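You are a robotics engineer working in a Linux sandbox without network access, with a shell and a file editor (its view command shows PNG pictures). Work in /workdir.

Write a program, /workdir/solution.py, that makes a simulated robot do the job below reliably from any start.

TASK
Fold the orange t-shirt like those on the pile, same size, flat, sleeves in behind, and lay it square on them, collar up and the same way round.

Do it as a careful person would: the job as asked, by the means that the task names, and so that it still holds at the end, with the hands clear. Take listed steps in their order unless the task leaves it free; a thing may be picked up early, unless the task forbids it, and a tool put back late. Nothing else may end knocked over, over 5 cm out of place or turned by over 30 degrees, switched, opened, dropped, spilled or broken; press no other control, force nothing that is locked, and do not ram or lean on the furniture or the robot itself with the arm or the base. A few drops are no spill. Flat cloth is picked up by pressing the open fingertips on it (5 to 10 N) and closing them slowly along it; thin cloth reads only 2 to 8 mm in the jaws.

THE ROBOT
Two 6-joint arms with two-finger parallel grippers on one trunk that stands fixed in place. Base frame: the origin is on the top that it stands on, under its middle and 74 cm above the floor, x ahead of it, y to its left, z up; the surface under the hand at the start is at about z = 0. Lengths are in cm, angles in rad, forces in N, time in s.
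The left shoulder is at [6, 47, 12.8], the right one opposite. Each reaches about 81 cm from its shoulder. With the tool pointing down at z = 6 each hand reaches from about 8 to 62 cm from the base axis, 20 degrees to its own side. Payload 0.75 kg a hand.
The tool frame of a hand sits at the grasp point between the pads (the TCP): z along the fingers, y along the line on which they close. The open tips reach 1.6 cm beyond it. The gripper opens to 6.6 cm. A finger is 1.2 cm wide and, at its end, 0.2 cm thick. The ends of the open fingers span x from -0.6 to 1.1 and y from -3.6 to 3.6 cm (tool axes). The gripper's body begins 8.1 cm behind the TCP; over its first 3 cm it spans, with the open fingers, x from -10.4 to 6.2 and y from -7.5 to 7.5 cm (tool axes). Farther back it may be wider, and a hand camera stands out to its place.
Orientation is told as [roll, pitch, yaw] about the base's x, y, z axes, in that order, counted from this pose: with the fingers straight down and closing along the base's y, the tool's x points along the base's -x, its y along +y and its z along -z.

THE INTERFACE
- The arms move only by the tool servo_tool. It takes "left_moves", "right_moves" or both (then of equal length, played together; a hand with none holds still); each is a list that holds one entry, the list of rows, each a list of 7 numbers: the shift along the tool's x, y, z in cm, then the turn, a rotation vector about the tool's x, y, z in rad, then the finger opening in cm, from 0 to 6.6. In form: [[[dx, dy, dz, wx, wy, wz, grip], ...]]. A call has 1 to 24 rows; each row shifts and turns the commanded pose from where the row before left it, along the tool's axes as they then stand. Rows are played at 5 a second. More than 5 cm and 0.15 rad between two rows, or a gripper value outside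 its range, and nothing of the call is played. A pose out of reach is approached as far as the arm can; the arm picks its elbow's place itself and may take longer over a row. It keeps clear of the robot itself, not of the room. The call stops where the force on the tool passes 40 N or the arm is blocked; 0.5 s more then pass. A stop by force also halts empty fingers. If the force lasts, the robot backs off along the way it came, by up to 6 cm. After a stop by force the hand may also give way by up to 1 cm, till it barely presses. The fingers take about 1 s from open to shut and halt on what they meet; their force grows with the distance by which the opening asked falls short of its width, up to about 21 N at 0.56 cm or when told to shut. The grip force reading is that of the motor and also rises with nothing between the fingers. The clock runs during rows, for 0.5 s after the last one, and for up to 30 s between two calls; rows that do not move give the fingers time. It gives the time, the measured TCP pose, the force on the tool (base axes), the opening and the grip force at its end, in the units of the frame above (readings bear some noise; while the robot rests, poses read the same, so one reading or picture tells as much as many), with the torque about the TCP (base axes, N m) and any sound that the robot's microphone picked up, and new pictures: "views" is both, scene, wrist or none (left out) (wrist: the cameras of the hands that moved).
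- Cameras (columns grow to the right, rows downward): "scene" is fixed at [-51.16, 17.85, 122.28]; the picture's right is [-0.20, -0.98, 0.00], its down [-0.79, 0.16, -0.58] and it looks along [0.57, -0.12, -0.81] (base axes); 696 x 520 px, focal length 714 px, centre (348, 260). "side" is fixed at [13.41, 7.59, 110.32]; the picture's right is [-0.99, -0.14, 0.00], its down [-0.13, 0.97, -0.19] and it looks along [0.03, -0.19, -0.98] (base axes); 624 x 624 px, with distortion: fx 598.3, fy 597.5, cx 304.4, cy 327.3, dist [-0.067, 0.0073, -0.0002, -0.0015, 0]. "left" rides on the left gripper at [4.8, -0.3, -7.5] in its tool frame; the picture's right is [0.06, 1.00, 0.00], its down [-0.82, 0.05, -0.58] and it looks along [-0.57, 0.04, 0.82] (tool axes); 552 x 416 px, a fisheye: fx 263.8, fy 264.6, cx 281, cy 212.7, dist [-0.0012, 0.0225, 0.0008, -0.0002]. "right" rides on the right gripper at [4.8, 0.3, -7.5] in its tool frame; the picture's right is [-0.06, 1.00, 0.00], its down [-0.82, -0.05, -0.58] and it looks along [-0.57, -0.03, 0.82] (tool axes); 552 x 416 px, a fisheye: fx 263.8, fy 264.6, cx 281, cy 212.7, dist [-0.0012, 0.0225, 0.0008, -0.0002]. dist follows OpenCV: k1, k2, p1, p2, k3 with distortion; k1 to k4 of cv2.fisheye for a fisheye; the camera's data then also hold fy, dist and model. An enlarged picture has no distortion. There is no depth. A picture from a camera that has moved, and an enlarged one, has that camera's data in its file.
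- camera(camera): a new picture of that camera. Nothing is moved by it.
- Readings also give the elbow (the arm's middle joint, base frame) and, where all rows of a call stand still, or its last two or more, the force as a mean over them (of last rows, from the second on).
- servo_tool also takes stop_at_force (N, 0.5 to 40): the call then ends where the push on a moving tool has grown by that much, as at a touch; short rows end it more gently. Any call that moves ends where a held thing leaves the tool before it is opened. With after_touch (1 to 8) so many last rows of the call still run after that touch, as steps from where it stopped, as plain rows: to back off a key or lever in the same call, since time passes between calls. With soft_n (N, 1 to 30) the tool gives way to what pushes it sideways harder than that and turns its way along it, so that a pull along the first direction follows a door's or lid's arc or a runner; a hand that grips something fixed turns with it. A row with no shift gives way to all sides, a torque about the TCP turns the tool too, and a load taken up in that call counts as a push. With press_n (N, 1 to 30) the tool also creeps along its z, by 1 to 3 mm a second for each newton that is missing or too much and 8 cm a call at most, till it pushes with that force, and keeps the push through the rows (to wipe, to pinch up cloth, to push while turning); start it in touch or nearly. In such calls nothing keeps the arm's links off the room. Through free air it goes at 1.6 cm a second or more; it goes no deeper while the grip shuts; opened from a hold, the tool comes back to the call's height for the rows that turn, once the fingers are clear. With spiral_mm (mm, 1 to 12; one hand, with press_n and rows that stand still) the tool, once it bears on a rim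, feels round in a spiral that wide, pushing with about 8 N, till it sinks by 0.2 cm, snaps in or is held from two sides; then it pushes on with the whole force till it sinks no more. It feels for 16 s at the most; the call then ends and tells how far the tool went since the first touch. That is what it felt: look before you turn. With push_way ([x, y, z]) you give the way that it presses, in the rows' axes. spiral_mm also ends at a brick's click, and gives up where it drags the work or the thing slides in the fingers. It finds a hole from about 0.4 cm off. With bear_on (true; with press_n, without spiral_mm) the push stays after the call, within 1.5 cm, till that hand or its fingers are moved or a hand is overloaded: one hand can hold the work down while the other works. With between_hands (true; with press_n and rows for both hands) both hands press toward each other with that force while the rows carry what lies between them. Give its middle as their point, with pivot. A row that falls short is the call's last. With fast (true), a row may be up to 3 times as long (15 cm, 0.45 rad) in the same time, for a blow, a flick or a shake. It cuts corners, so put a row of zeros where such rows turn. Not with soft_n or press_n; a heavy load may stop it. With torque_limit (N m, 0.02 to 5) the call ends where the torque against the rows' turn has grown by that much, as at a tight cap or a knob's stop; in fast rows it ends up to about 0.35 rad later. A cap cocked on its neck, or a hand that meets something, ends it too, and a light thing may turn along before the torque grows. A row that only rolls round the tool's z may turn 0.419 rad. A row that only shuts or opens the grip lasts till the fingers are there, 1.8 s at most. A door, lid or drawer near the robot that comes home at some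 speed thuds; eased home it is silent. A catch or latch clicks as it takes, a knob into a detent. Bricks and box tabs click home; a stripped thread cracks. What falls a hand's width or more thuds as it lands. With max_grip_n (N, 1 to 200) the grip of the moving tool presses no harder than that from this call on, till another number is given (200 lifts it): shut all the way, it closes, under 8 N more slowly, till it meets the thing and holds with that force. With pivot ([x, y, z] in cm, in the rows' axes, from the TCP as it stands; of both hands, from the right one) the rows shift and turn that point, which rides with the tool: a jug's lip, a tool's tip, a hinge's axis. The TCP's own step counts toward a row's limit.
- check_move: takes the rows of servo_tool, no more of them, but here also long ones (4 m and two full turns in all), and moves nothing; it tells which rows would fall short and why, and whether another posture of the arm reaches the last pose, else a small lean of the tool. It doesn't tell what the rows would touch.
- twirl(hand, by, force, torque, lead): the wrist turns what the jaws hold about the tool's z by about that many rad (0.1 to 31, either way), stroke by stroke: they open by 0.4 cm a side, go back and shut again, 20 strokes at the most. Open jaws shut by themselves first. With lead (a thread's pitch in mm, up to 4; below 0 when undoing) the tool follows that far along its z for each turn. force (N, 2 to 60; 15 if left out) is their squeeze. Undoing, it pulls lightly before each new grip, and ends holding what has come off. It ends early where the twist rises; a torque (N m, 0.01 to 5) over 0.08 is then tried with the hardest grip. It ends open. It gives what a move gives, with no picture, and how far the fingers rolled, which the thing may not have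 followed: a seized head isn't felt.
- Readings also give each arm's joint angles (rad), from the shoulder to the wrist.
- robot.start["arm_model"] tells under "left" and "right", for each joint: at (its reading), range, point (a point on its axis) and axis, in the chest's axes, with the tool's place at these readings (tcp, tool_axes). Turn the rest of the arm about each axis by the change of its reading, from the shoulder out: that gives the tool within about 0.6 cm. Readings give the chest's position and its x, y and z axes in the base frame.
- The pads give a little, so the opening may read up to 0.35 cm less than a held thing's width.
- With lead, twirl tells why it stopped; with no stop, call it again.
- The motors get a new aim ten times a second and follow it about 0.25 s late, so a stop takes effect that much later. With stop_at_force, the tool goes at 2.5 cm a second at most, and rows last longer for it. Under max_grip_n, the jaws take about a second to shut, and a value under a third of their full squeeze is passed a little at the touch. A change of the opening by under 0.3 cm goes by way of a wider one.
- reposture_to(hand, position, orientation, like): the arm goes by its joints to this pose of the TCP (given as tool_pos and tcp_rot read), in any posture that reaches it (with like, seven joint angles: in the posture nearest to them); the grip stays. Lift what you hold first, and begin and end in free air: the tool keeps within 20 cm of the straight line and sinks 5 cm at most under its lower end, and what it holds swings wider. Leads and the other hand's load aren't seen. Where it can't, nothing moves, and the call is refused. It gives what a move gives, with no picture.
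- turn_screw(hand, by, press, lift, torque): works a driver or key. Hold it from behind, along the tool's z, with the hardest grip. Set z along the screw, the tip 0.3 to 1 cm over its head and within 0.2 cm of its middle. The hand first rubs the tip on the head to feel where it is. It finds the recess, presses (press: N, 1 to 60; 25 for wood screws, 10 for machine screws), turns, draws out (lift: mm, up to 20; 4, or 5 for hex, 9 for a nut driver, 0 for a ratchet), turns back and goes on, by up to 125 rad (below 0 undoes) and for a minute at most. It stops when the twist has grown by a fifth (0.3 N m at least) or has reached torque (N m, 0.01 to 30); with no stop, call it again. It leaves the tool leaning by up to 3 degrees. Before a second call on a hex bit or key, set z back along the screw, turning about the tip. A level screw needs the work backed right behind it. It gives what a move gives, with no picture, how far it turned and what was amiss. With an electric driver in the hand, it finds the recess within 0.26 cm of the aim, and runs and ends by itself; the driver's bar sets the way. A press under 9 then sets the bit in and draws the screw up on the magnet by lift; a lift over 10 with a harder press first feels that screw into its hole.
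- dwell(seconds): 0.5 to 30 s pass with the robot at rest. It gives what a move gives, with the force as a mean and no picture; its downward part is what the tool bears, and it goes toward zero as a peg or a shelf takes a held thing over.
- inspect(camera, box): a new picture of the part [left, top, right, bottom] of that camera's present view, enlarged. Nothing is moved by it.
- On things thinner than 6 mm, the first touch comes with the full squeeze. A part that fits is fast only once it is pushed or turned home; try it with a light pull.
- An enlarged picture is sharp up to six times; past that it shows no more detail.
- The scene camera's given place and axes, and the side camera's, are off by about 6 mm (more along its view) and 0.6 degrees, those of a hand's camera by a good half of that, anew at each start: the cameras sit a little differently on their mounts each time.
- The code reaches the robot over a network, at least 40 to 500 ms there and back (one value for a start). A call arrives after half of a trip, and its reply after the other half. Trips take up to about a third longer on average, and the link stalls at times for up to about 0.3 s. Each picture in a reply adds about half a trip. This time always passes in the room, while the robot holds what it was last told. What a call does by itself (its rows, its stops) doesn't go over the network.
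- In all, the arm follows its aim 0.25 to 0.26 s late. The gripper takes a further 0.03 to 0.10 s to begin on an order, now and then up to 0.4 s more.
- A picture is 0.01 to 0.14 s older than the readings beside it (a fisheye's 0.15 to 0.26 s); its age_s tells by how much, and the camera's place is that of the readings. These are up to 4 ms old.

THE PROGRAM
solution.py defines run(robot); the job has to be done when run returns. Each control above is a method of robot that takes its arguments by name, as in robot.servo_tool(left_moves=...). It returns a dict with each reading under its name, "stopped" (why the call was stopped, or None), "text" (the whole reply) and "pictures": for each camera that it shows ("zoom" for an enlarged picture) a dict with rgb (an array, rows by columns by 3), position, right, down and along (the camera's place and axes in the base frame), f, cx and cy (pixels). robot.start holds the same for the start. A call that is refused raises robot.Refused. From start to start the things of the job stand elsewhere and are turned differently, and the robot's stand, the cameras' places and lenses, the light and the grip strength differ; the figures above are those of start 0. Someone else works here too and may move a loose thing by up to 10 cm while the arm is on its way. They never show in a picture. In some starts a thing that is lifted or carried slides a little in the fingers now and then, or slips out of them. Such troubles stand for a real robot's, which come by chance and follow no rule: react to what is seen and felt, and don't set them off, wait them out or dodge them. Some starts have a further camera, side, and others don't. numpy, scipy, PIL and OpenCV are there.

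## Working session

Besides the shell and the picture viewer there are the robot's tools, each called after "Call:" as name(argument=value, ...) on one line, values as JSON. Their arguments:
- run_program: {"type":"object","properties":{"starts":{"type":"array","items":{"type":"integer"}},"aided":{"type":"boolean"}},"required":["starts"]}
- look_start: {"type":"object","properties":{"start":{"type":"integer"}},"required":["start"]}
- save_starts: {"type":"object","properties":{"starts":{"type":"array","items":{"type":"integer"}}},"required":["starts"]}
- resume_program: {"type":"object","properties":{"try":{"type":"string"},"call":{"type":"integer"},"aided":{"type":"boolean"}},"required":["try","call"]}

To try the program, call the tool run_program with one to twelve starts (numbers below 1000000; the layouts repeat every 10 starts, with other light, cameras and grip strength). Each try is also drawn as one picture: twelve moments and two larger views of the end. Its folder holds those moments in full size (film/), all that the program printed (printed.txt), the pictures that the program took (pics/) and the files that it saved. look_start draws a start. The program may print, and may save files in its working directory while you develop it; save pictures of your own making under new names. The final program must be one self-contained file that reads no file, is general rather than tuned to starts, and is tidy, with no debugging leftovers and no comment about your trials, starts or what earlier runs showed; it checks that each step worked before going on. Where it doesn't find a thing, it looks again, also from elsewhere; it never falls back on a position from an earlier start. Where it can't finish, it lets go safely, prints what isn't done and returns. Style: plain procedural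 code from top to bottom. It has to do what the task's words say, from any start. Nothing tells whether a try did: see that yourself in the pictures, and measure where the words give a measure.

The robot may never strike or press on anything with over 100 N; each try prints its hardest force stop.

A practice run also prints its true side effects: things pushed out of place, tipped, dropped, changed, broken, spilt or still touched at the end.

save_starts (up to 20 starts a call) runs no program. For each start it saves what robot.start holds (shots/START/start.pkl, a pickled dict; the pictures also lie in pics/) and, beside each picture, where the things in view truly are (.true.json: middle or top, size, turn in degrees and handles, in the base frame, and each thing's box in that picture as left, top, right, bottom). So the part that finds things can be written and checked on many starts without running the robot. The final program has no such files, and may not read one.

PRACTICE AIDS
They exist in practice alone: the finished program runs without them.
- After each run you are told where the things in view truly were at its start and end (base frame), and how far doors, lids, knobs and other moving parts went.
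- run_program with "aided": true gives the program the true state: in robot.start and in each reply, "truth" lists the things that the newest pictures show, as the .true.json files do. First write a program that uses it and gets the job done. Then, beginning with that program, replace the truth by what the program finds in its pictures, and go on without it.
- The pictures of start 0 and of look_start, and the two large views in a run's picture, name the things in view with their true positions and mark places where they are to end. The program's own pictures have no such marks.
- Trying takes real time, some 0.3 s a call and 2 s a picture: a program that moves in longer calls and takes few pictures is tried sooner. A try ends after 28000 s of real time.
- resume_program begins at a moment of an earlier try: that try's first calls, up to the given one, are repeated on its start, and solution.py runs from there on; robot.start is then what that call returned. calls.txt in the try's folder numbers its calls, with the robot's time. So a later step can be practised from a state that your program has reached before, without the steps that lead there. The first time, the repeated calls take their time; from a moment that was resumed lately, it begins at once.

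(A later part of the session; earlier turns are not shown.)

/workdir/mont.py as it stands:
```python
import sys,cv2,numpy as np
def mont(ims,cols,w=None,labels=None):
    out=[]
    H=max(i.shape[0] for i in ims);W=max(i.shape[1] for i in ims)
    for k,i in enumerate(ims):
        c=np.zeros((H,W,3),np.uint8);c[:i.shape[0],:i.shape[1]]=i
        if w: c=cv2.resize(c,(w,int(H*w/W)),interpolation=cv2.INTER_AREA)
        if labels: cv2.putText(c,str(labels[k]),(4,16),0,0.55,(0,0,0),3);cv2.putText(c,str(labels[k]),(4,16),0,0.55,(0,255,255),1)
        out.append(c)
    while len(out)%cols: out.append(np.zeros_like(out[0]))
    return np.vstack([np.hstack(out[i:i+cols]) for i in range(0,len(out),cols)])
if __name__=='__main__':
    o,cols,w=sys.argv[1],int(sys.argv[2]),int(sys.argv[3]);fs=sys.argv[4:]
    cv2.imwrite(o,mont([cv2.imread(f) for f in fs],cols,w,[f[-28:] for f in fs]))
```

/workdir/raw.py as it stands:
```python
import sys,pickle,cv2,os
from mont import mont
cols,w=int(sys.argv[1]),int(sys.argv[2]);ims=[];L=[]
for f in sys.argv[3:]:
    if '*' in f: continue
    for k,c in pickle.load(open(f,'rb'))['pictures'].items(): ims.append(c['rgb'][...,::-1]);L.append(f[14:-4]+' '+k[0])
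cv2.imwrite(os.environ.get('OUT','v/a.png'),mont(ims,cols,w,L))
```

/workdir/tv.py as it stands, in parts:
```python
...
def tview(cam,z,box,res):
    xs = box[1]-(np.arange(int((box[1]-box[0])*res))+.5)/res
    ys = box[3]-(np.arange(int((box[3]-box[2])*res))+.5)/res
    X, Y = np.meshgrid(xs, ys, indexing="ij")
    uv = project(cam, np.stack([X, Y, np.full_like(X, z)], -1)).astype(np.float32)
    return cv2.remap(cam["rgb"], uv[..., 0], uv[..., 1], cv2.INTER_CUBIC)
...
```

```bash
cd /workdir && python raw.py 4 460 runs/010_start22/s23_hover.pkl runs/010_start22/s24_over.pkl runs/010_start4/s29_hover.pkl runs/010_start4/s30_over.pkl runs/010_start9/s24_hover.pkl runs/010_start9/s25_over.pkl runs/010_start4/s33_hover.pkl runs/010_start23/s31_hover.pkl; grep -A22 "#23 hover" runs/010_start22/log.txt | cut -c1-170
```

```text
#23 hover [[50.4, 5.4, 2.2], [47.2, -1.0, 2.4], [27.9, 21.3, 1.0], [27.3, 24.1, 2.5]] [16.5, 25.5, 0.2] 0.5 4.7
shift left [0.2, 1.0] mismatch 1.2 of 126.1
shift right [-1.8, 0.8] mismatch 1.1 of 126.6
  [1189s 164.7] l [20.9, 30.9, -0.2, 53.9, 0.0, 0.0, 4.0] err [0.7, -0.5, 0.4] F [-4.4, 5.5, 28.3] gap 3.9
  [1189s 164.7] r [12.1, 19.4, -0.2, 53.9, 21.2, 29.1, 4.0] err [0.7, 0.2, 0.5] F [-0.3, -4.4, 11.6] gap 4.0
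  [1256s 171.3] l [20.9, 30.9, -0.3, 53.9, 0.0, 0.0, 0.0] err [1.3, -1.1, 0.6] F [0.8, -0.2, 22.9] gap 0.7
  [1256s 171.3] r [12.1, 19.4, -0.7, 53.9, 21.2, 29.1, 0.0] err [1.3, 0.4, 1.0] F [-0.6, 2.8, 14.8] gap 0.7
pinched at [18.6, -6.4]
pinched at [18.4, 5.5]
  TEXT ['stopped in row 5 (right hand): the held thing left the tool; the commanded pose is now the measured one']
  [1275s 172.8] l [26.8, 26.6, 12.5, 53.9, -7.8, 5.8, 0.0] err [-3.7, 2.8, -5.6] F [5.0, -3.8, -0.4] gap 0.3
  [1275s 172.8] r [17.9, 15.5, 12.2, 53.9, 13.0, 34.7, 0.0] err [-4.1, 2.2, -7.0] F [0.4, -11.2, 0.3] gap 0.0
  [1314s 176.4] l [51.9, 8.2, 2.5, 53.9, -28.2, 20.7, 0.0] err [-0.5, 0.1, -0.0] F [-9.1, 5.7, 0.3] gap 0.3
  [1314s 176.4] r [42.8, -1.5, 2.5, 53.9, -8.6, 49.5, 0.0] err [-0.7, 0.3, -0.4] F [-6.3, -4.2, 2.4] gap 0.0
#24 over [[49.7, 5.2, 2.0], [46.1, -1.1, 2.3], [40.4, 11.2, 1.6], [38.0, 16.6, 1.2]] [48.7, 8.4, 2.9] 0.3 6.5
held [True, False]
  [1336s 179.1] l [54.3, 6.5, 11.5, 53.9, -28.2, 20.7, 3.0] err [-0.3, 0.1, -2.0] F [-0.3, 0.1, -3.9] gap 3.0
  [1336s 179.1] r [45.2, -3.2, 11.5, 53.9, -8.6, 49.5, 3.0] err [-0.7, 0.3, -1.8] F [-0.4, 0.9, -4.1] gap 3.0
  [1341s 184.4] l [27.0, 54.0, 26.0, 18.4, 0.0, 0.0, 3.0] err [-0.3, -0.0, -0.1] F [4.4, 0.1, 2.6] gap 3.0
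  [1341s 184.4] r [30.0, -36.0, 26.0, 24.6, 0.0, 0.0, 3.0] err [0.1, 0.1, -0.8] F [5.0, 3.2, 3.0] gap 3.0
#25 half [[49.6, 5.2, 2.0], [46.2, -1.0, 2.2], [40.3, 11.3, 1.6], [37.9, 16.7, 1.1]] [48.6, 8.6, 2.7] 0.3 6.3
half [41.4, 6.1, -39.8] 22.2 20.5
#26 zhalf [[49.6, 5.2, 2.0], [46.2, -1.0, 2.2], [40.3, 11.3, 1.6], [37.9, 16.7, 1.1]] [48.6, 8.6, 2.7] 0.3 6.3
```

View /workdir/v/a.png

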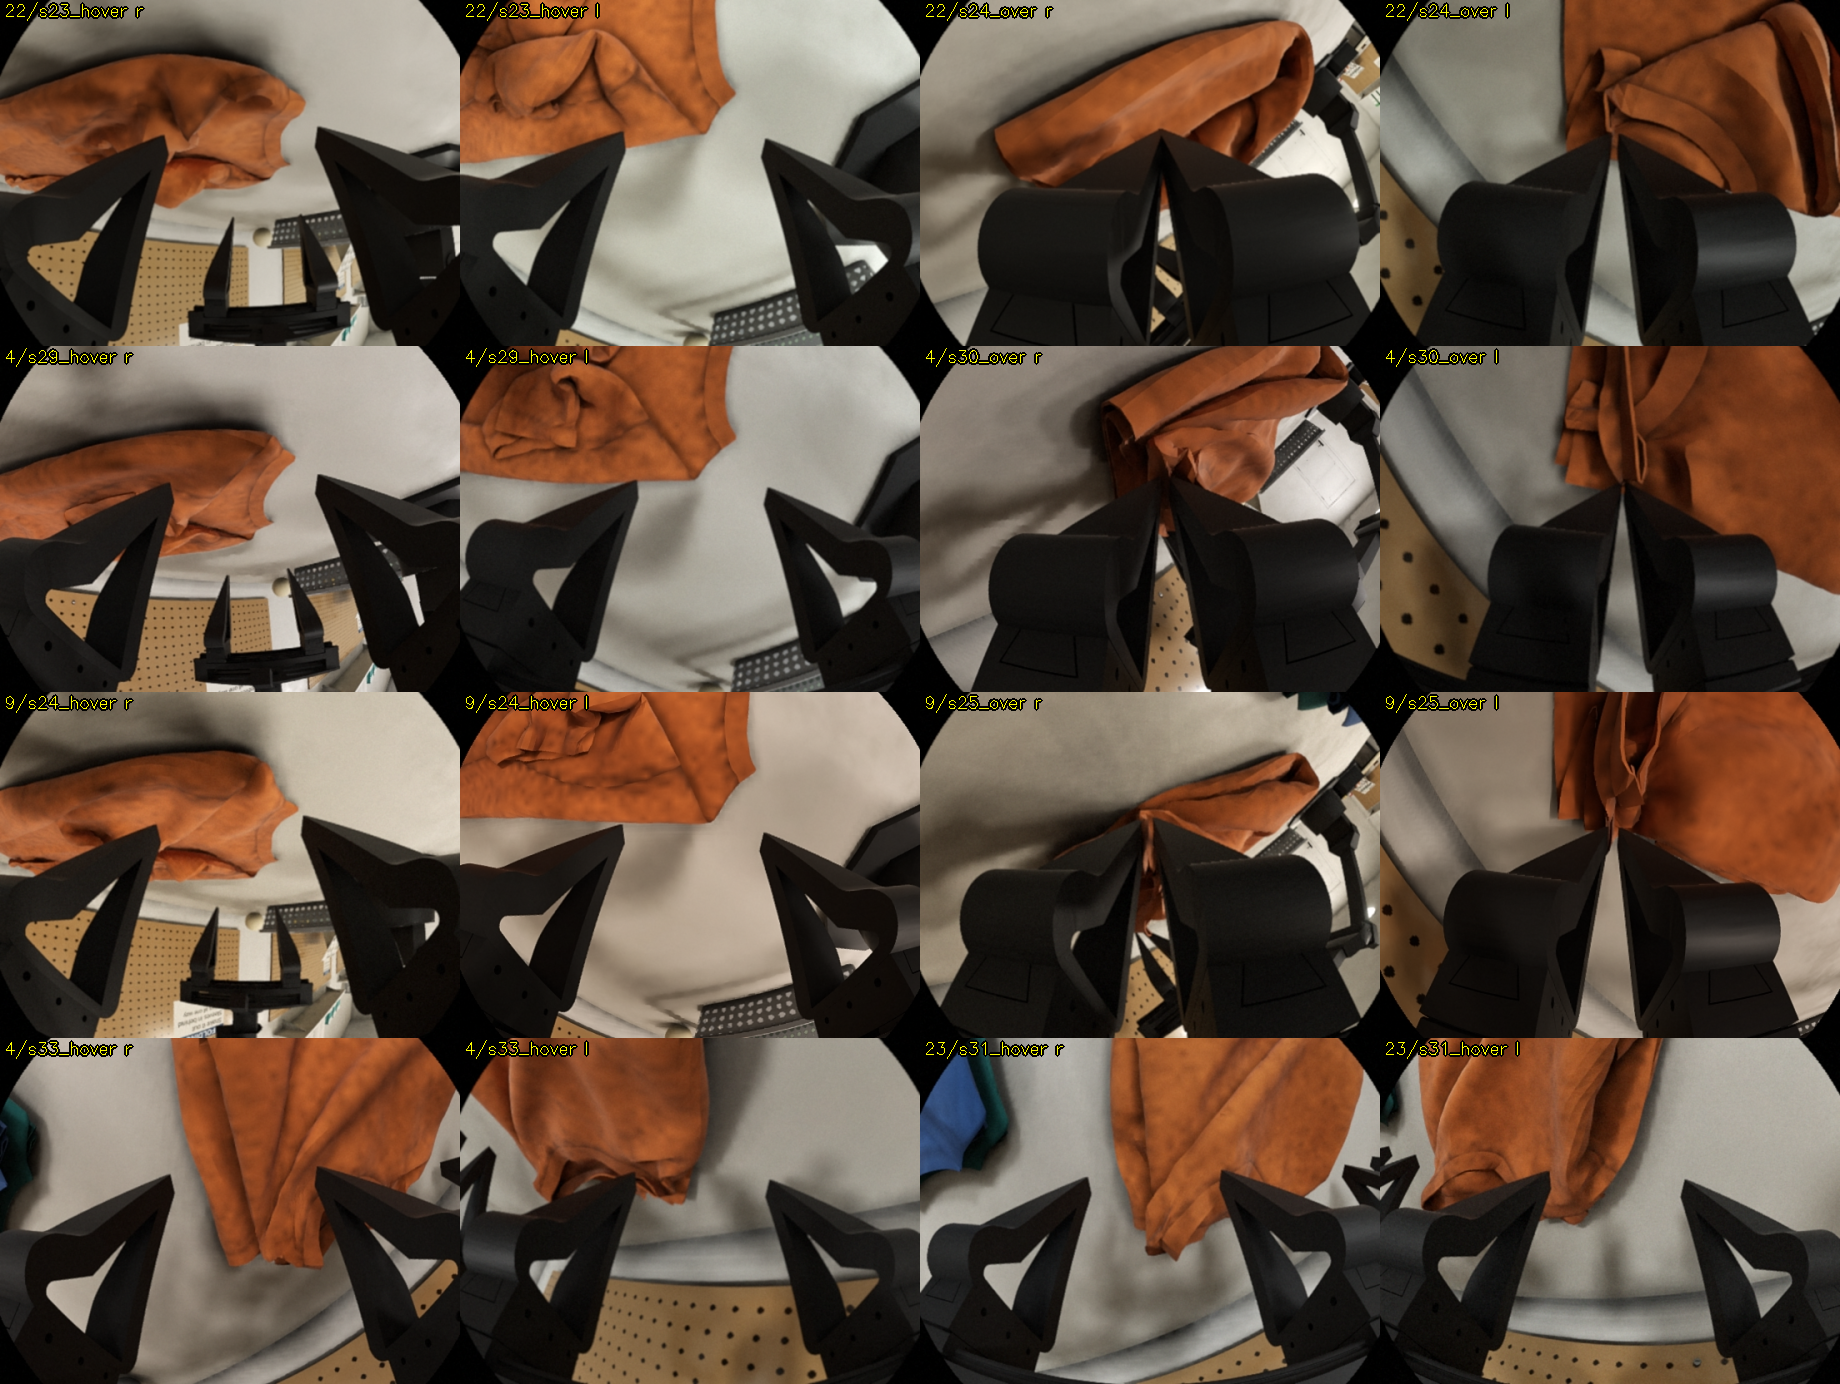

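```bash
cd /workdir && for d in runs/008_start* runs/010_start*; do echo -n "${d#runs/} "; grep -E "^#" $d/log.txt | grep -vE "hover|over|start|dragged| z" | awk '{printf "%s:%s/%s ", $2, $(NF-1), $NF}'; echo; done; grep -h "TEXT" runs/0{08,10}_start*/log.txt | sed 's/row [0-9]*/row N/' | cut -c1-110 | sort | uniq -c | sort -rn | head; grep -B3 "left the tool" runs/0*_start*/log.txt | grep -E "left the tool" | cut -d/ -f2 | uniq -c | tr '\n' ' '
```

```text
008_start0 
008_start1 diag:0.5/6.0 rect:0.6/6.3 hemlaid:0.9/3.0 shlaid:0.9/3.0 sleeve1:0.7/3.8 sleeve-1:0.5/5.5 hem1:0.4/5.5 hem-1:0.4/5.0 half:0.3/6.2 scooped:0.3/6.2 end:0.2/12.9 
008_start10 diag:0.6/6.2 rect:0.6/6.3 hemlaid:0.9/2.5 sleeve1:0.8/3.1 sleeve-1:0.6/4.7 hem1:0.6/4.7 hem-1:0.6/4.5 
008_start2 diag:0.5/5.6 rect:0.6/6.3 hemlaid:0.9/3.5 sleeve1:0.7/3.7 sleeve-1:0.6/4.0 hem1:0.5/3.9 hem-1:0.5/3.9 half:0.3/4.3 
008_start23 diag:0.5/4.4 rect:0.6/5.2 hemlaid:0.9/3.9 shlaid:0.9/3.0 sleeve1:0.7/3.0 sleeve-1:0.6/4.4 hem1:0.6/4.4 
008_start3 diag:0.5/4.6 rect:0.6/6.3 hemlaid:0.9/3.0 shlaid:0.9/3.3 sleeve1:0.7/2.9 sleeve-1:0.6/4.7 hem1:0.6/4.7 hem-1:0.6/4.8 half:0.3/4.5 end:0.3/7.8 
008_start4 
008_start5 diag:0.5/4.1 rect:0.6/7.2 hemlaid:0.9/3.3 
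008_start6 diag:0.5/4.3 rect:0.6/5.6 hemlaid:0.9/2.8 hem1:0.9/2.8 hem-1:0.9/2.7 sleeve1:0.7/3.1 sleeve-1:0.6/3.7 
008_start7 diag:0.5/4.7 rect:0.6/6.8 hemlaid:0.9/3.1 shlaid:0.8/6.1 hem1:0.8/6.1 hem-1:0.7/6.1 
008_start8 diag:0.5/3.9 rect:0.5/4.6 hemlaid:0.8/4.5 sleeve1:0.7/4.5 sleeve-1:0.5/5.0 hem1:0.5/5.0 hem-1:0.4/5.0 half:0.3/5.5 
008_start9 diag:0.5/5.6 
010_start0 diag:0.6/6.5 
010_start1 diag:0.5/6.6 rect:0.6/6.6 hemlaid:0.8/4.1 
010_start2 diag:0.6/5.6 rect:0.6/7.1 hemlaid:0.9/2.6 sleeve1:0.7/3.2 hem1:0.7/3.2 sleeve-1:0.6/4.1 hem-1:0.5/4.1 
010_start22 diag:0.6/4.4 rect:0.6/6.8 hemlaid:0.9/3.7 sleeve1:0.8/4.0 hem1:0.7/3.7 sleeve-1:0.6/4.8 hem-1:0.5/4.7 half:0.3/6.3 end:0.2/11.1 
010_start23 diag:0.5/6.7 rect:0.6/6.4 hemlaid:0.8/3.6 shifted:0.9/6.6 sleeve1:0.7/4.3 hem1:0.7/4.3 sleeve-1:0.5/4.6 hem-1:0.5/4.5 fix:0.5/4.5 half:0.2/6.4 end:0.2/10.9 
010_start3 diag:0.5/5.8 rect:0.6/6.8 hemlaid:0.8/3.8 
010_start4 diag:0.6/4.5 rect:0.6/6.2 hemlaid:0.9/3.1 sleeve1:0.7/3.0 hem1:0.7/3.3 sleeve-1:0.6/3.8 hem-1:0.5/3.8 fix:0.5/3.6 fix:0.5/3.6 half:0.3/5.5 end:0.3/9.5 
010_start5 diag:0.5/4.4 rect:0.5/6.2 hemlaid:0.8/3.5 
010_start6 diag:0.5/6.1 rect:0.5/6.0 
010_start7 diag:0.5/4.8 rect:0.5/6.1 hemlaid:0.9/2.9 
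010_start8 diag:0.5/3.8 rect:0.6/6.2 hemlaid:0.8/3.3 sleeve1:0.7/4.5 hem1:0.6/4.0 sleeve-1:0.5/6.0 hem-1:0.5/6.1 half:0.2/4.9 end:0.3/9.2 
010_start9 diag:0.5/4.1 rect:0.6/6.2 hemlaid:0.9/2.8 shifted:0.9/6.3 sleeve1:0.8/2.9 hem1:0.7/2.9 sleeve-1:0.6/3.6 hem-1:0.6/3.6 half:0.3/3.9 end:0.3/9.2 
      3   TEXT ['stopped in row N (right hand): the held thing left the tool; the commanded pose is now the measured o
      2   TEXT ['stops so far: 1, the hardest at 40 N', 'stopped in row N (right hand): the force on the tool passed i
      2   TEXT ['stopped in row N (left hand): the held thing left the tool; the commanded pose is now the measured on
      2   TEXT ["right hand out of reach, approached as far as the arm can: row N (row 1: the arm would meet the robot
      2   TEXT ["left hand out of reach, approached as far as the arm can: row N (row 1: the arm would meet the robot'
      1   TEXT ['stops so far: 1, the hardest at 62 N', 'stopped in row N (left hand): the force on the tool passed it
      1   TEXT ['stops so far: 1, the hardest at 40 N', 'stopped in row N (left hand): the force on the tool passed it
      1   TEXT ["right hand out of reach, approached as far as the arm can: row N (row 3: the arm would meet the robot
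      1 008_start9       1 010_start0       1 010_start22       1 010_start23       1 010_start7 
```

```bash
cd /workdir && ls runs/010_start9 runs/010_start9/film | head -70 | tr '\n' ' '; python raw.py 3 620 runs/010_start{9,22,4}/s*_zflat.pkl runs/010_start{9,22,4}/s*_zstrip.pkl
```

```text
runs/010_start9: calls.txt film film.png log.txt pics printed.txt s00_start.pkl s01_hover.pkl s02_dragged.pkl s03_hover.pkl s04_diag.pkl s05_hover.pkl s06_rect.pkl s07_hover.pkl s08_hemlaid.pkl s09_zflat.pkl s10_hover.pkl s11_shifted.pkl s12_over.pkl s13_sleeve1.pkl s14_hover.pkl s15_over.pkl s16_hem1.pkl s17_hover.pkl s18_over.pkl s19_sleeve-1.pkl s20_hover.pkl s21_over.pkl s22_hem-1.pkl s23_zstrip.pkl s24_hover.pkl s25_over.pkl s26_half.pkl s27_zhalf.pkl s28_hover.pkl s29_end.pkl s30_zend.pkl solution.py  runs/010_start9/film: 00_0s.png 01_21s.png 02_31s.png 03_51s.png 04_72s.png 05_90s.png 06_105s.png 07_126s.png 08_156s.png 09_189s.png 10_215s.png 11_246s.png 
```

View /workdir/v/a.png

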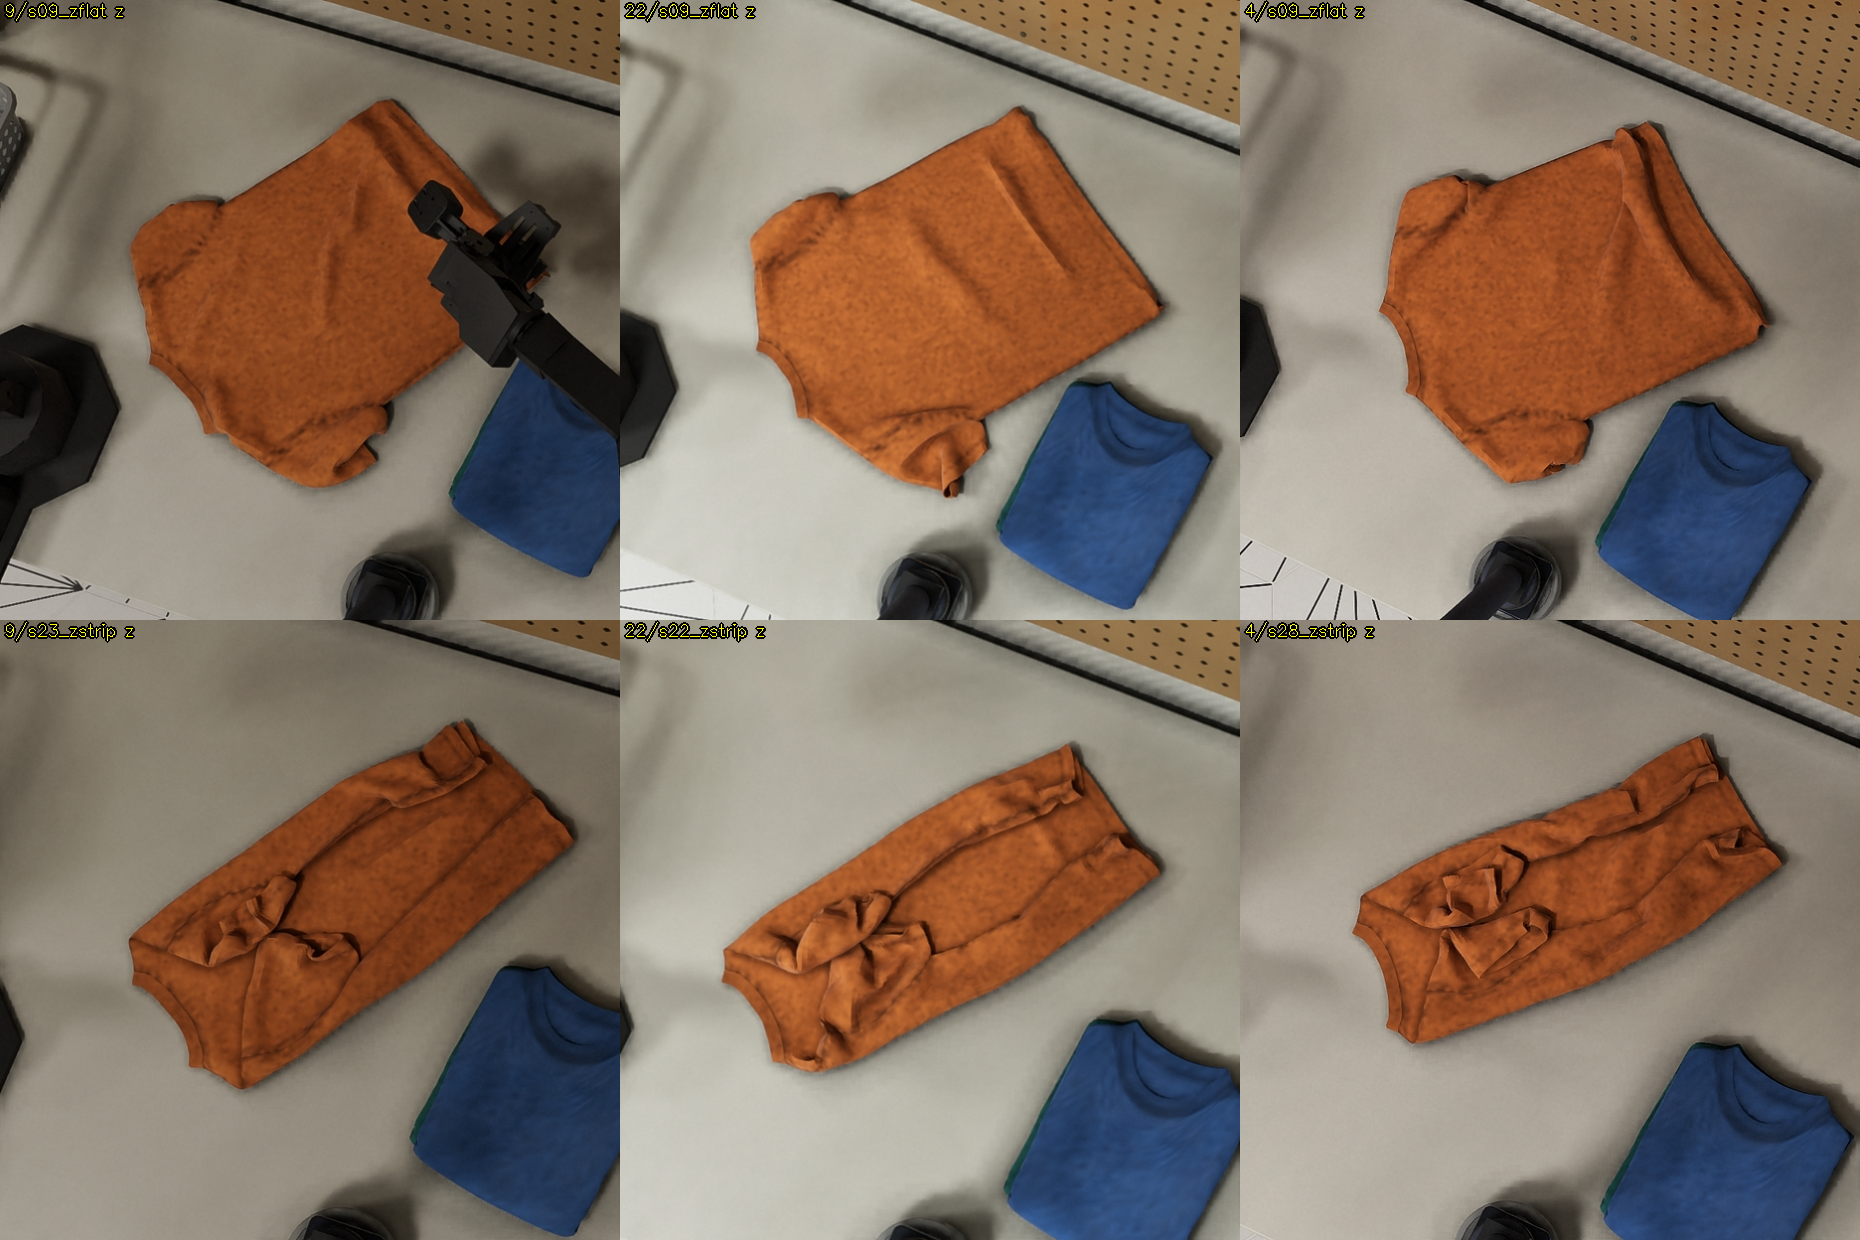

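```bash
cd /workdir && BOX="(12,64,-28,44)" python tv.py 5 5.2 runs/010_start{0,4,6,8,9}/s02_dragged.pkl runs/010_start{0,4,6,8,9}/s04_diag.pkl runs/010_start{1,4,6,8,9}/s06_rect.pkl runs/010_start{2,3,5,7,22}/s06_rect.pkl
```

```text
(no output)
```

View /workdir/v/a.png

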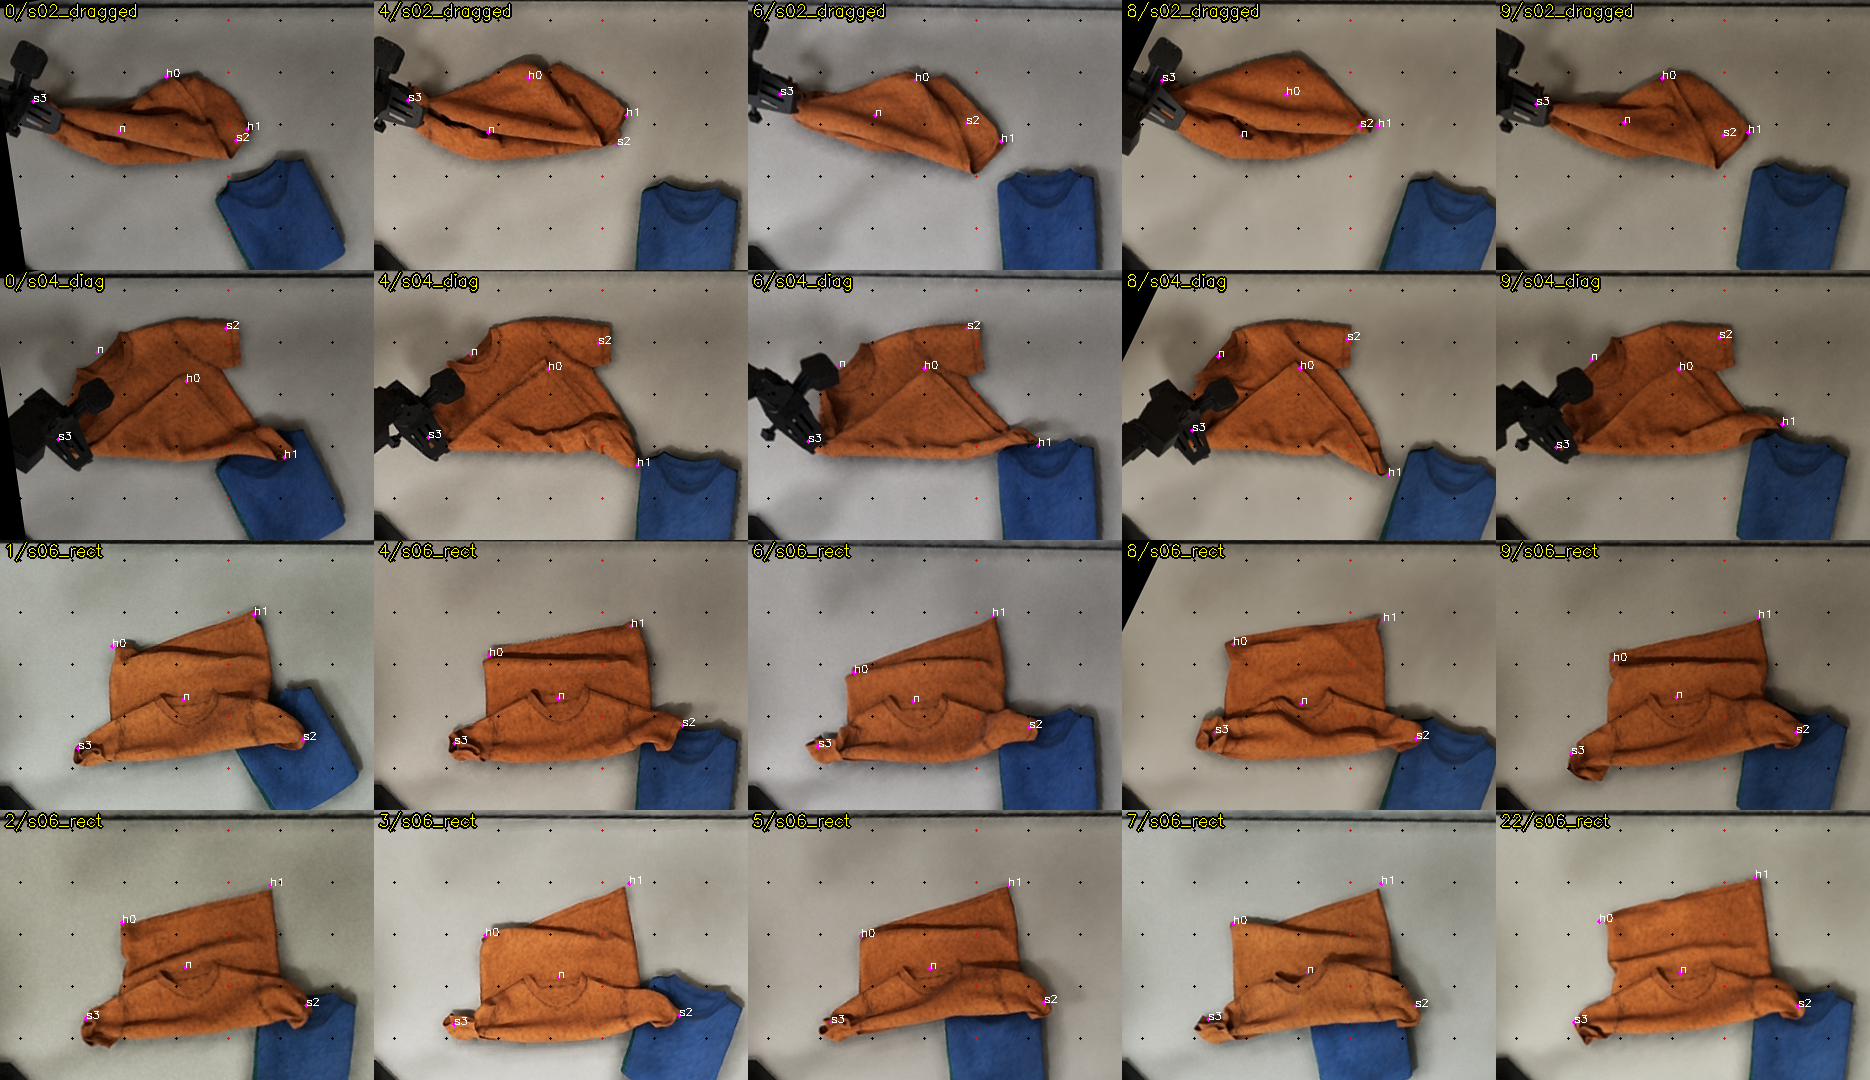

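```bash
cd /workdir && for d in 008_start9 010_start0 010_start7 010_start23; do echo == $d; grep -B4 -A5 "left the tool" runs/$d/log.txt | cut -c1-150; done; python - <<'E'
import pickle
d=pickle.load(open('shots/0/start.pkl','rb'))
m=d['arm_model']['left']
print(m.keys() if isinstance(m,dict) else type(m))
for j in m['joints']: print(j['range'])
print([k for k in d])
E
cat fake.py
```

```text
== 008_start9
  [781s 70.5] l [46.0, 26.0, 38.0, -55.0, 0.0, 0.0, 0.0] err [0.3, -0.5, -1.5] F [-0.8, -0.3, -4.8] gap 0.4
  [781s 70.5] r [46.0, -14.0, 38.0, 55.0, 0.0, 0.0, 0.0] err [0.1, 0.7, -1.6] F [7.3, 7.1, 5.2] gap 0.5
  [798s 71.8] l [46.0, 28.0, 38.0, -55.0, 0.0, 0.0, 0.0] err [0.3, -0.8, -1.4] F [3.3, -4.3, -0.6] gap 0.4
  [798s 71.8] r [46.0, -16.0, 38.0, 55.0, 0.0, 0.0, 0.0] err [-0.4, 1.1, -1.7] F [0.3, 3.3, -3.3] gap 0.5
  TEXT ['stopped in row 1 (right hand): the held thing left the tool; the commanded pose is now the measured one']
  [814s 73.2] l [46.0, 30.0, 38.0, -55.0, 0.0, 0.0, 0.0] err [0.6, -0.3, -1.2] F [5.5, -1.5, 5.6] gap 0.4
  [814s 73.2] r [46.0, -18.0, 38.0, 55.0, 0.0, 0.0, 0.0] err [0.2, 0.4, -1.4] F [-0.2, 0.4, 1.1] gap 0.0
  [821s 74.3] l [46.0, 30.0, 38.0, -55.0, 0.0, 0.0, 0.0] err [0.3, -0.1, -1.0] F [-0.7, -0.1, -5.8] gap 0.4
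  [821s 74.3] r [46.0, -18.0, 38.0, 55.0, 0.0, 0.0, 0.0] err [-0.2, 0.3, -0.6] F [-6.5, -2.5, -7.5] gap 0.0
  [827s 75.4] l [46.0, 32.0, 38.0, -55.0, 0.0, 0.0, 0.0] err [0.3, -0.4, -0.8] F [-0.1, -0.2, -3.5] gap 0.4
== 010_start0
  [678s 64.1] l [46.0, 28.5, 39.0, -55.0, 0.0, 0.0, 0.0] err [0.4, -0.5, -1.4] F [4.2, -4.3, 0.7] gap 0.3
  [678s 64.1] r [46.0, -14.5, 39.0, 55.0, 0.0, 0.0, 0.0] err [0.0, 0.8, -1.4] F [5.9, 6.1, 3.2] gap 0.4
  [689s 64.9] l [46.0, 30.5, 39.0, -55.0, 0.0, 0.0, 0.0] err [0.1, -1.1, -1.4] F [0.6, -4.2, -3.0] gap 0.3
  [689s 64.9] r [46.0, -16.5, 39.0, 55.0, 0.0, 0.0, 0.0] err [-0.4, 1.4, -1.3] F [6.5, 8.7, 4.8] gap 0.4
  TEXT ['stopped in row 1 (right hand): the held thing left the tool; the commanded pose is now the measured one']
  [707s 66.1] l [46.0, 32.5, 39.0, -55.0, 0.0, 0.0, 0.0] err [0.6, -0.1, -1.4] F [3.4, -0.6, 3.8] gap 0.3
  [707s 66.1] r [46.0, -18.5, 39.0, 55.0, 0.0, 0.0, 0.0] err [0.3, 0.4, -1.5] F [-1.7, -1.2, -1.1] gap 0.0
  [715s 67.0] l [46.0, 32.5, 39.0, -55.0, 0.0, 0.0, 0.0] err [-0.0, 0.0, -0.3] F [-5.5, 3.1, -8.6] gap 0.3
  [715s 67.0] r [46.0, -18.5, 39.0, 55.0, 0.0, 0.0, 0.0] err [-0.1, 0.3, -0.4] F [-5.9, -2.7, -8.3] gap 0.0
  [721s 67.8] l [46.0, 34.5, 39.0, -55.0, 0.0, 0.0, 0.0] err [0.2, -0.4, -0.4] F [8.7, -3.0, 7.1] gap 0.3
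== 010_start7
  [7s 4.7] l [18.7, 14.1, 8.5, -38.6, 0.0, 0.0, 6.6] err [0.3, 0.1, -0.5] F [0.5, -1.0, 3.3] gap 6.6
#01 hover [[12.9, 20.7, 0.1], [9.5, 26.5, 0.1], [7.3, 30.1, 0.5], [17.8, 14.1, 0.1]] [11.1, 32.9, 0.1] 0.2 7.3
shift left [1.0, -0.2] mismatch 2.1 of 135.6
  [17s 6.2] l [19.6, 14.2, -0.2, -38.6, 0.0, 0.0, 5.0] err [0.3, -0.3, 0.2] F [-0.9, -0.4, 12.5] gap 5.0
  TEXT ['stopped in row 3 (left hand): the held thing left the tool; the commanded pose is now the measured one']
  [57s 8.2] l [19.6, 14.2, -0.7, -38.6, 0.0, 0.0, 1.7] err [0.2, -1.0, 0.7] F [0.3, 1.1, 4.1] gap 1.7
  [75s 9.4] l [19.6, 14.2, -0.7, -38.6, 0.0, 0.0, 0.0] err [-0.1, -0.8, 0.7] F [-0.6, -2.3, 7.6] gap 0.4
  [139s 14.9] l [43.5, -4.0, 48.2, -50.0, 0.0, 0.0, 0.0] err [0.0, -0.4, -0.9] F [-2.9, 2.5, -4.6] gap 0.4
  [189s 19.9] l [46.0, 36.0, 3.0, -30.0, 29.0, -7.8, 0.0] err [-0.2, -0.7, -0.5] F [4.0, -2.2, -0.3] gap 0.4
#02 dragged [[48.7, 11.3, 2.0], [37.7, -3.7, 0.3], [40.8, 3.9, 0.2], [45.6, 36.7, 2.2]] [43.1, 21.3, 0.9] 0.3 7.0
== 010_start23
shift left [-0.2, 0.8] mismatch 1.6 of 126.7
shift right [-0.6, 3.0] mismatch 0.6 of 126.0
  [1590s 232.7] l [21.4, 28.5, -0.2, 53.3, 0.0, 0.0, 4.0] err [0.5, -0.2, 0.5] F [-3.4, 4.7, 25.6] gap 3.9
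  [1590s 232.7] r [12.3, 17.5, -0.2, 53.3, 21.5, 28.9, 4.0] err [0.2, 0.7, 1.7] F [-0.8, 0.8, 17.3] gap 4.0
  TEXT ['stopped in row 3 (left hand): the held thing left the tool; the commanded pose is now the measured one']
  [1609s 234.9] l [21.4, 28.5, -0.2, 53.3, 0.0, 0.0, 1.3] err [1.1, -0.6, 0.6] F [-1.6, 0.1, 3.4] gap 1.6
  [1609s 234.9] r [12.3, 17.5, 0.6, 53.3, 21.5, 28.9, 1.3] err [1.0, 0.4, 1.0] F [0.6, -2.5, 2.4] gap 1.2
  [1652s 241.0] l [21.4, 28.5, -0.2, 53.3, 0.0, 0.0, 0.0] err [0.6, -0.4, 0.6] F [0.9, 0.7, 11.0] gap 0.3
  [1652s 241.0] r [12.3, 17.5, 0.6, 53.3, 21.5, 28.9, 0.0] err [0.7, 0.4, 1.0] F [0.8, 2.8, 5.4] gap 0.4
pinched at [16.4, -7.1]
dict_keys(['at', 'range', 'point', 'axis', 'slides', 'tcp', 'tool_axes'])
"""dry run: kinematic robot, synthetic masks"""
import pickle,os,sys,time,numpy as np,cv2
from scipy.spatial.transform import Rotation as Rot
src=open('/workdir/solution.py').read()
n=sys.argv[1] if len(sys.argv)>1 else '2'
os.makedirs('/tmp/f/x_start'+n,exist_ok=True);os.chdir('/tmp/f/x_start'+n);os.system('rm -f *')
st=pickle.load(open(f'/workdir/shots/{n}/start.pkl','rb'))
D=np.diag([-1.,1,-1]);g={}
class R:
    start=st; Refused=ValueError; rows=0; calls=0
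    P={h:[np.array(st[h+'_tool_pos'])+[0,0,.5],Rot.from_euler('xyz',st[h+'_tcp_rot']).as_matrix()@D] for h in('left','right')};now=dict(st)
    def servo_tool(s,**k):
        hs=[h for h in('left','right') if h+'_moves' in k];close=99;low=99
        for i in range(len(k[hs[0]+'_moves'][0])):
            for h in hs:
                a=np.array(k[h+'_moves'][0]);r=a[i]
                assert 1<=len(a)<=24 and np.linalg.norm(r[:3])<=5 and np.linalg.norm(r[3:6])<=.15
                p,A=s.P[h];s.P[h]=[p+A@r[:3],A@Rot.from_rotvec(r[3:6]).as_matrix()]
                s.now.update({h+'_tool_pos':s.P[h][0].tolist(),h+'_tcp_rot':Rot.from_matrix(s.P[h][1]@D).as_euler('xyz').tolist(),h+'_finger_gap':max(.3,r[6])})
                w=np.linalg.norm(s.P[h][0]-20*s.P[h][1][:,2]-g['SHOULDER'][h])
                if w>58.5: g['say']('FAR',h,w,s.P[h][0])
            H=[p+(g['HAND_HULL']+[0,0,1.6])@A.T for p,A in s.P.values()]
            u=np.random.RandomState(0).randn(600,3);u/=np.linalg.norm(u,axis=1)[:,None]
            H=[np.vstack([x,x-5*A[:,2]]) for x,(p,A) in zip(H,s.P.values())]
            close=min(close,((H[0]@u.T).min(0)-(H[1]@u.T).max(0)).max());low=min(low,min(x[:,2].min() for x in H))
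        if close<2 or low<1.5: g['say']('CLOSE',close,'LOW',low)
        s.rows+=len(a);s.calls+=1;s.now['clock']=round(s.rows*.2+s.calls*.8,1)
        return dict(s.now)
    def camera(s,camera): return dict(s.now,pictures={camera:st['pictures'][camera]})
    def inspect(s,camera,box): return dict(s.now,pictures={'zoom':st['pictures'][camera]})
exec(src,g)
def poly(ps,frame):
    m=np.zeros(g['MAP_SHAPE'],np.uint8)
    for p in ps: cv2.fillPoly(m,[np.round(g['to_map'](g['placed'](p,np.array(frame,float)))).astype(np.int32)],1)
    return {'mask':m>0,'print':m>9}
def rect(a,b,w): return np.array([[a,w],[b,w],[b,-w],[a,-w]])
def look(name,*a,**k):
    g['say']('look',name);P=g['state']['place' if name=='hemlaid' else 'second']
    if name=='dragged': return poly([rect(0,38,4)],(46,-2,90))
    if name=='diag': return poly([np.array([[31,26],[52,16],[53,-4],[31,-16]])],(0,0,0))
    if name=='rect': return poly([rect(27,52,14.5)],(0,6,0))
    if name in('hem-1','fix'): return poly([rect(-20,20,9.2)],P)
    if name in('half','end'): return poly([rect(-24,-2,9.2)],P)
    return poly([g['BODY'],g['SLEEVE'],g['SLEEVE']*g['MIRROR']],P)
g['look']=look;g['stretch']=lambda m,d,s:40;g['seen_shift0']=g['seen_shift'];g['seen_shift']=lambda *a:(g['seen_shift0'](*a)[0]*0,0)
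t=time.process_time();r=R();g['run'](r);print('ok',r.now['clock'],'s cpu',time.process_time()-t)Traceback (most recent call last):
  File "<stdin>", line 5, in <module>
KeyError: 'joints'
```

```bash
cd /workdir && python - <<'E'
import pickle
d=pickle.load(open('shots/0/start.pkl','rb'))
m=d['arm_model']['left']
for k in m: print(k,m[k])
E
grep -h "^span" runs/010_start*/log.txt | tr '\n' ' '; echo; grep -h "^place" runs/010_start*/log.txt | cut -c1-120; python - <<'E'
import pickle,numpy as np
for n in range(40):
    d=pickle.load(open(f'/workdir/shots/{n}/start.pkl','rb'))
    print(n,np.round(d['pictures']['side']['position']).astype(int).tolist(),np.round(d['pictures']['scene']['position']).astype(int).tolist(),end=' | ')
E
```

```text
at [0.43511, -0.37978, 0.0, 1.51652, 0.00122, 2.02161, 0.43319]
range [[-3.05433, 3.05433], [-1.81514, 1.22173], [0.0, 0.0], [0.03491, 3.10669], [-3.05433, 3.05433], [-1.8326, 2.19911], [-3.05433, 3.05433]]
point [[6.0, 47.0, -4.8], [6.0, 47.0, 0.0], [6.0, 47.0, 0.0], [0.93, 49.36, 30.07], [17.39, 41.71, 38.48], [25.61, 37.88, 42.69], [25.45, 37.95, 32.22]]
axis [[0.0, 0.0, -1.0], [0.4216, 0.9068, 0.0], [0.0, 0.0, 0.0], [0.4216, 0.9068, 0.0], [-0.8227, 0.3825, -0.4205], [0.4221, 0.9066, -0.0011], [0.0158, -0.0061, 0.9999]]
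slides [False, False, False, False, False, False, False]
tcp [25.31, 38.0, 22.72]
tool_axes [[-0.9999, 0.0016, 0.015], [0.0017, 1.0, 0.0061], [-0.015, 0.0061, -0.9999]]
span 49.8 span 49.5 span 43.2 span 28.8 span 45.8 span 40.9 span 26.7 span 49.9 span 42.9 span 27.2 span 48.3 span 42.2 span 26.6 span 46.2 span 40.9 span 26.7 span 52.1 span 42.6 span 28.7 span 48.9 span 41.2 span 27.4 span 49.3 span 44.5 span 47.2 span 39.8 span 26.2 span 49.4 span 43.1 span 25.3 span 49.8 span 42.5 span 28.0 
place [31.0, 18.5, 154.0] [-2.0, -2.8, -1.3, 1.3, 0.8, -8.5, 1.2, 1.5, -1.5]
place [31.5, 15.5, 150.0] [-0.5, -2.1, -3.7, -0.3, -1.1, -0.1]
place [32.0, 20.5, 152.0] [0.3, -3.7, -0.1, -0.7, -2.1, -7.1]
place [32.0, 17.5, 156.0] [-0.4, -4.4, -3.0, -0.0, -0.7, -7.8, -0.4, 0.0, -2.8]
place [31.5, 14.5, 150.0] [-0.5, -2.2, -4.6, -1.3, -1.9, -0.1]
place [31.5, 20.0, 150.0] [-0.5, -2.8, -0.0, -1.2, -7.2, -8.6]
place [31.5, 14.0, 146.0] [-0.2, -1.0, -4.7, -0.4, -0.6, -14.7, -0.4, -2.3, -3.5]
place [31.5, 13.0, 146.0] [-0.2, -1.1, -5.5, 0.1, -0.2, -15.4, -1.4, -3.1, -3.0]
place [31.5, 11.5, 146.0] [-0.2, -1.5, -6.8, -0.2, -0.2, -16.5, -2.8, -4.3, -3.7]
place [30.0, 10.0, 150.0] [-3.5, -1.6, -8.0, -5.9, -4.8, -2.9]
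place [30.0, 18.0, 150.0] [-3.5, -0.8, -0.8, -7.8, -3.7, -11.1]
place [30.5, 13.0, 146.0] [-2.2, -0.1, -5.0, -0.4, -0.0, -16.1, -1.4, -2.5, -4.0]
place [30.0, 10.0, 150.0] [-3.5, -1.6, -8.0, -5.9, -4.8, -2.7]
place [30.0, 18.0, 150.0] [-3.5, -0.8, -0.8, -6.9, -2.6, -11.1]
place [31.0, 11.5, 144.0] [-1.2, -0.3, -6.4, -0.4, -0.8, -17.6, -2.2, -4.0, -2.9]
place [32.5, 21.5, 152.0] [1.3, -4.5, 0.4, 2.0, 4.8, -6.0, 5.1, 2.4, -1.9]
place [32.5, 18.0, 158.0] [0.2, -5.5, -3.1, 0.2, 0.0, 0.2]
place [32.0, 23.5, 148.0] [0.7, -4.9, 2.0, 0.4, -0.4, -6.3]
place [30.5, 15.0, 148.0] [-2.3, -0.5, -3.4, -0.0, -3.4, -13.8, -0.1, -0.9, -2.2]
place [33.0, 23.5, 156.0] [1.6, -6.3, 1.3, 2.4, 4.8, -2.6, 5.7, 3.5, -1.1]
place [32.5, 18.5, 158.0] [0.2, -5.5, -2.7, 0.6, 0.4, 2.1]
place [32.5, 25.5, 150.0] [1.5, -6.5, 2.8, 1.1, -0.8, -3.6]
place [31.5, 12.0, 142.0] [-0.2, -0.1, -6.2, -1.7, 0.0, -17.7, -0.9, -4.1, -4.5]
place [30.0, 16.0, 150.0] [-3.5, -0.6, -2.5, -0.2, 0.2, -12.6, 0.1, 0.2, -3.2]
place [30.0, 10.5, 150.0] [-3.5, -1.9, -7.6, -5.4, -4.4, -0.1]
place [30.0, 18.5, 150.0] [-3.5, -0.9, -0.4, -3.3, -1.2, -10.7]
0 [13, 8, 110] [-51, 18, 122] | 1 [-3, -16, 141] [-20, 29, 89] | 2 [12, 0, 113] [-47, 16, 83] | 3 [-23, -4, 141] [-46, -15, 86] | 4 [0, -18, 146] [-32, 34, 91] | 5 [-18, -10, 145] [-16, 73, 72] | 6 [-8, -21, 104] [-39, 35, 73] | 7 [-7, -20, 108] [-28, 42, 88] | 8 [-4, 8, 148] [-34, 23, 96] | 9 [4, -14, 109] [-44, 46, 116] | 10 [4, -7, 110] [-39, 32, 81] | 11 [49, -11, 106] [-29, 21, 93] | 12 [6, -3, 111] [-53, 21, 71] | 13 [2, -3, 112] [-21, 48, 88] | 14 [4, -9, 110] [-44, 32, 123] | 15 [9, 2, 115] [-24, 62, 127] | 16 [51, -6, 104] [-39, 28, 77] | 17 [-8, -28, 101] [-31, 30, 82] | 18 [9, 6, 111] [-55, 25, 66] | 19 [14, -12, 110] [-77, 43, 82] | 20 [7, -14, 110] [-54, -12, 74] | 21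 [-17, 18, 137] [-12, 58, 75] | 22 [8, -13, 111] [-56, -31, 65] | 23 [-11, -22, 108] [-16, 72, 71] | 24 [1, 15, 141] [-32, 41, 76] | 25 [9, -1, 114] [-56, -22, 74] | 26 [-3, -7, 108] [-35, 50, 120] | 27 [-13, -17, 106] [-48, 26, 77] | 28 [-2, -8, 112] [-54, 78, 93] | 29 [-22, 12, 137] [-16, 46, 86] | 30 [-2, -6, 110] [-53, 25, 121] | 31 [-3, -11, 110] [-43, 31, 82] | 32 [-6, 4, 108] [-47, 30, 72] | 33 [9, -16, 145] [-30, 20, 92] | 34 [-3, 0, 112] [-40, 84, 100] | 35 [-14, -3, 147] [-65, 22, 118] | 36 [-4, 21, 144] [-39, 18, 90] | 37 [-3, 14, 103] [-51, 23, 62] | 38 [-1, -16, 109] [-49, 16, 79] | 39 [12, 2, 115] [-28, 61, 75] | 
```

```bash
cd /workdir && cat > t.py <<'E'
from tv import *
ims=[];L=[]
for n in (0,11,16,3,17,25,31,36):
    d=pickle.load(open(f'shots/{n}/start.pkl','rb'))
    for c in ('side','scene'):
        ims.append(tview(d['pictures'][c],0.7,(-8,62,-42,62),4.4)[...,::-1].copy());L.append(f'{n} {c}')
cv2.imwrite('v/a.png',mont(ims,4,None,L))
E
python t.py
```

```text
(no output)
```

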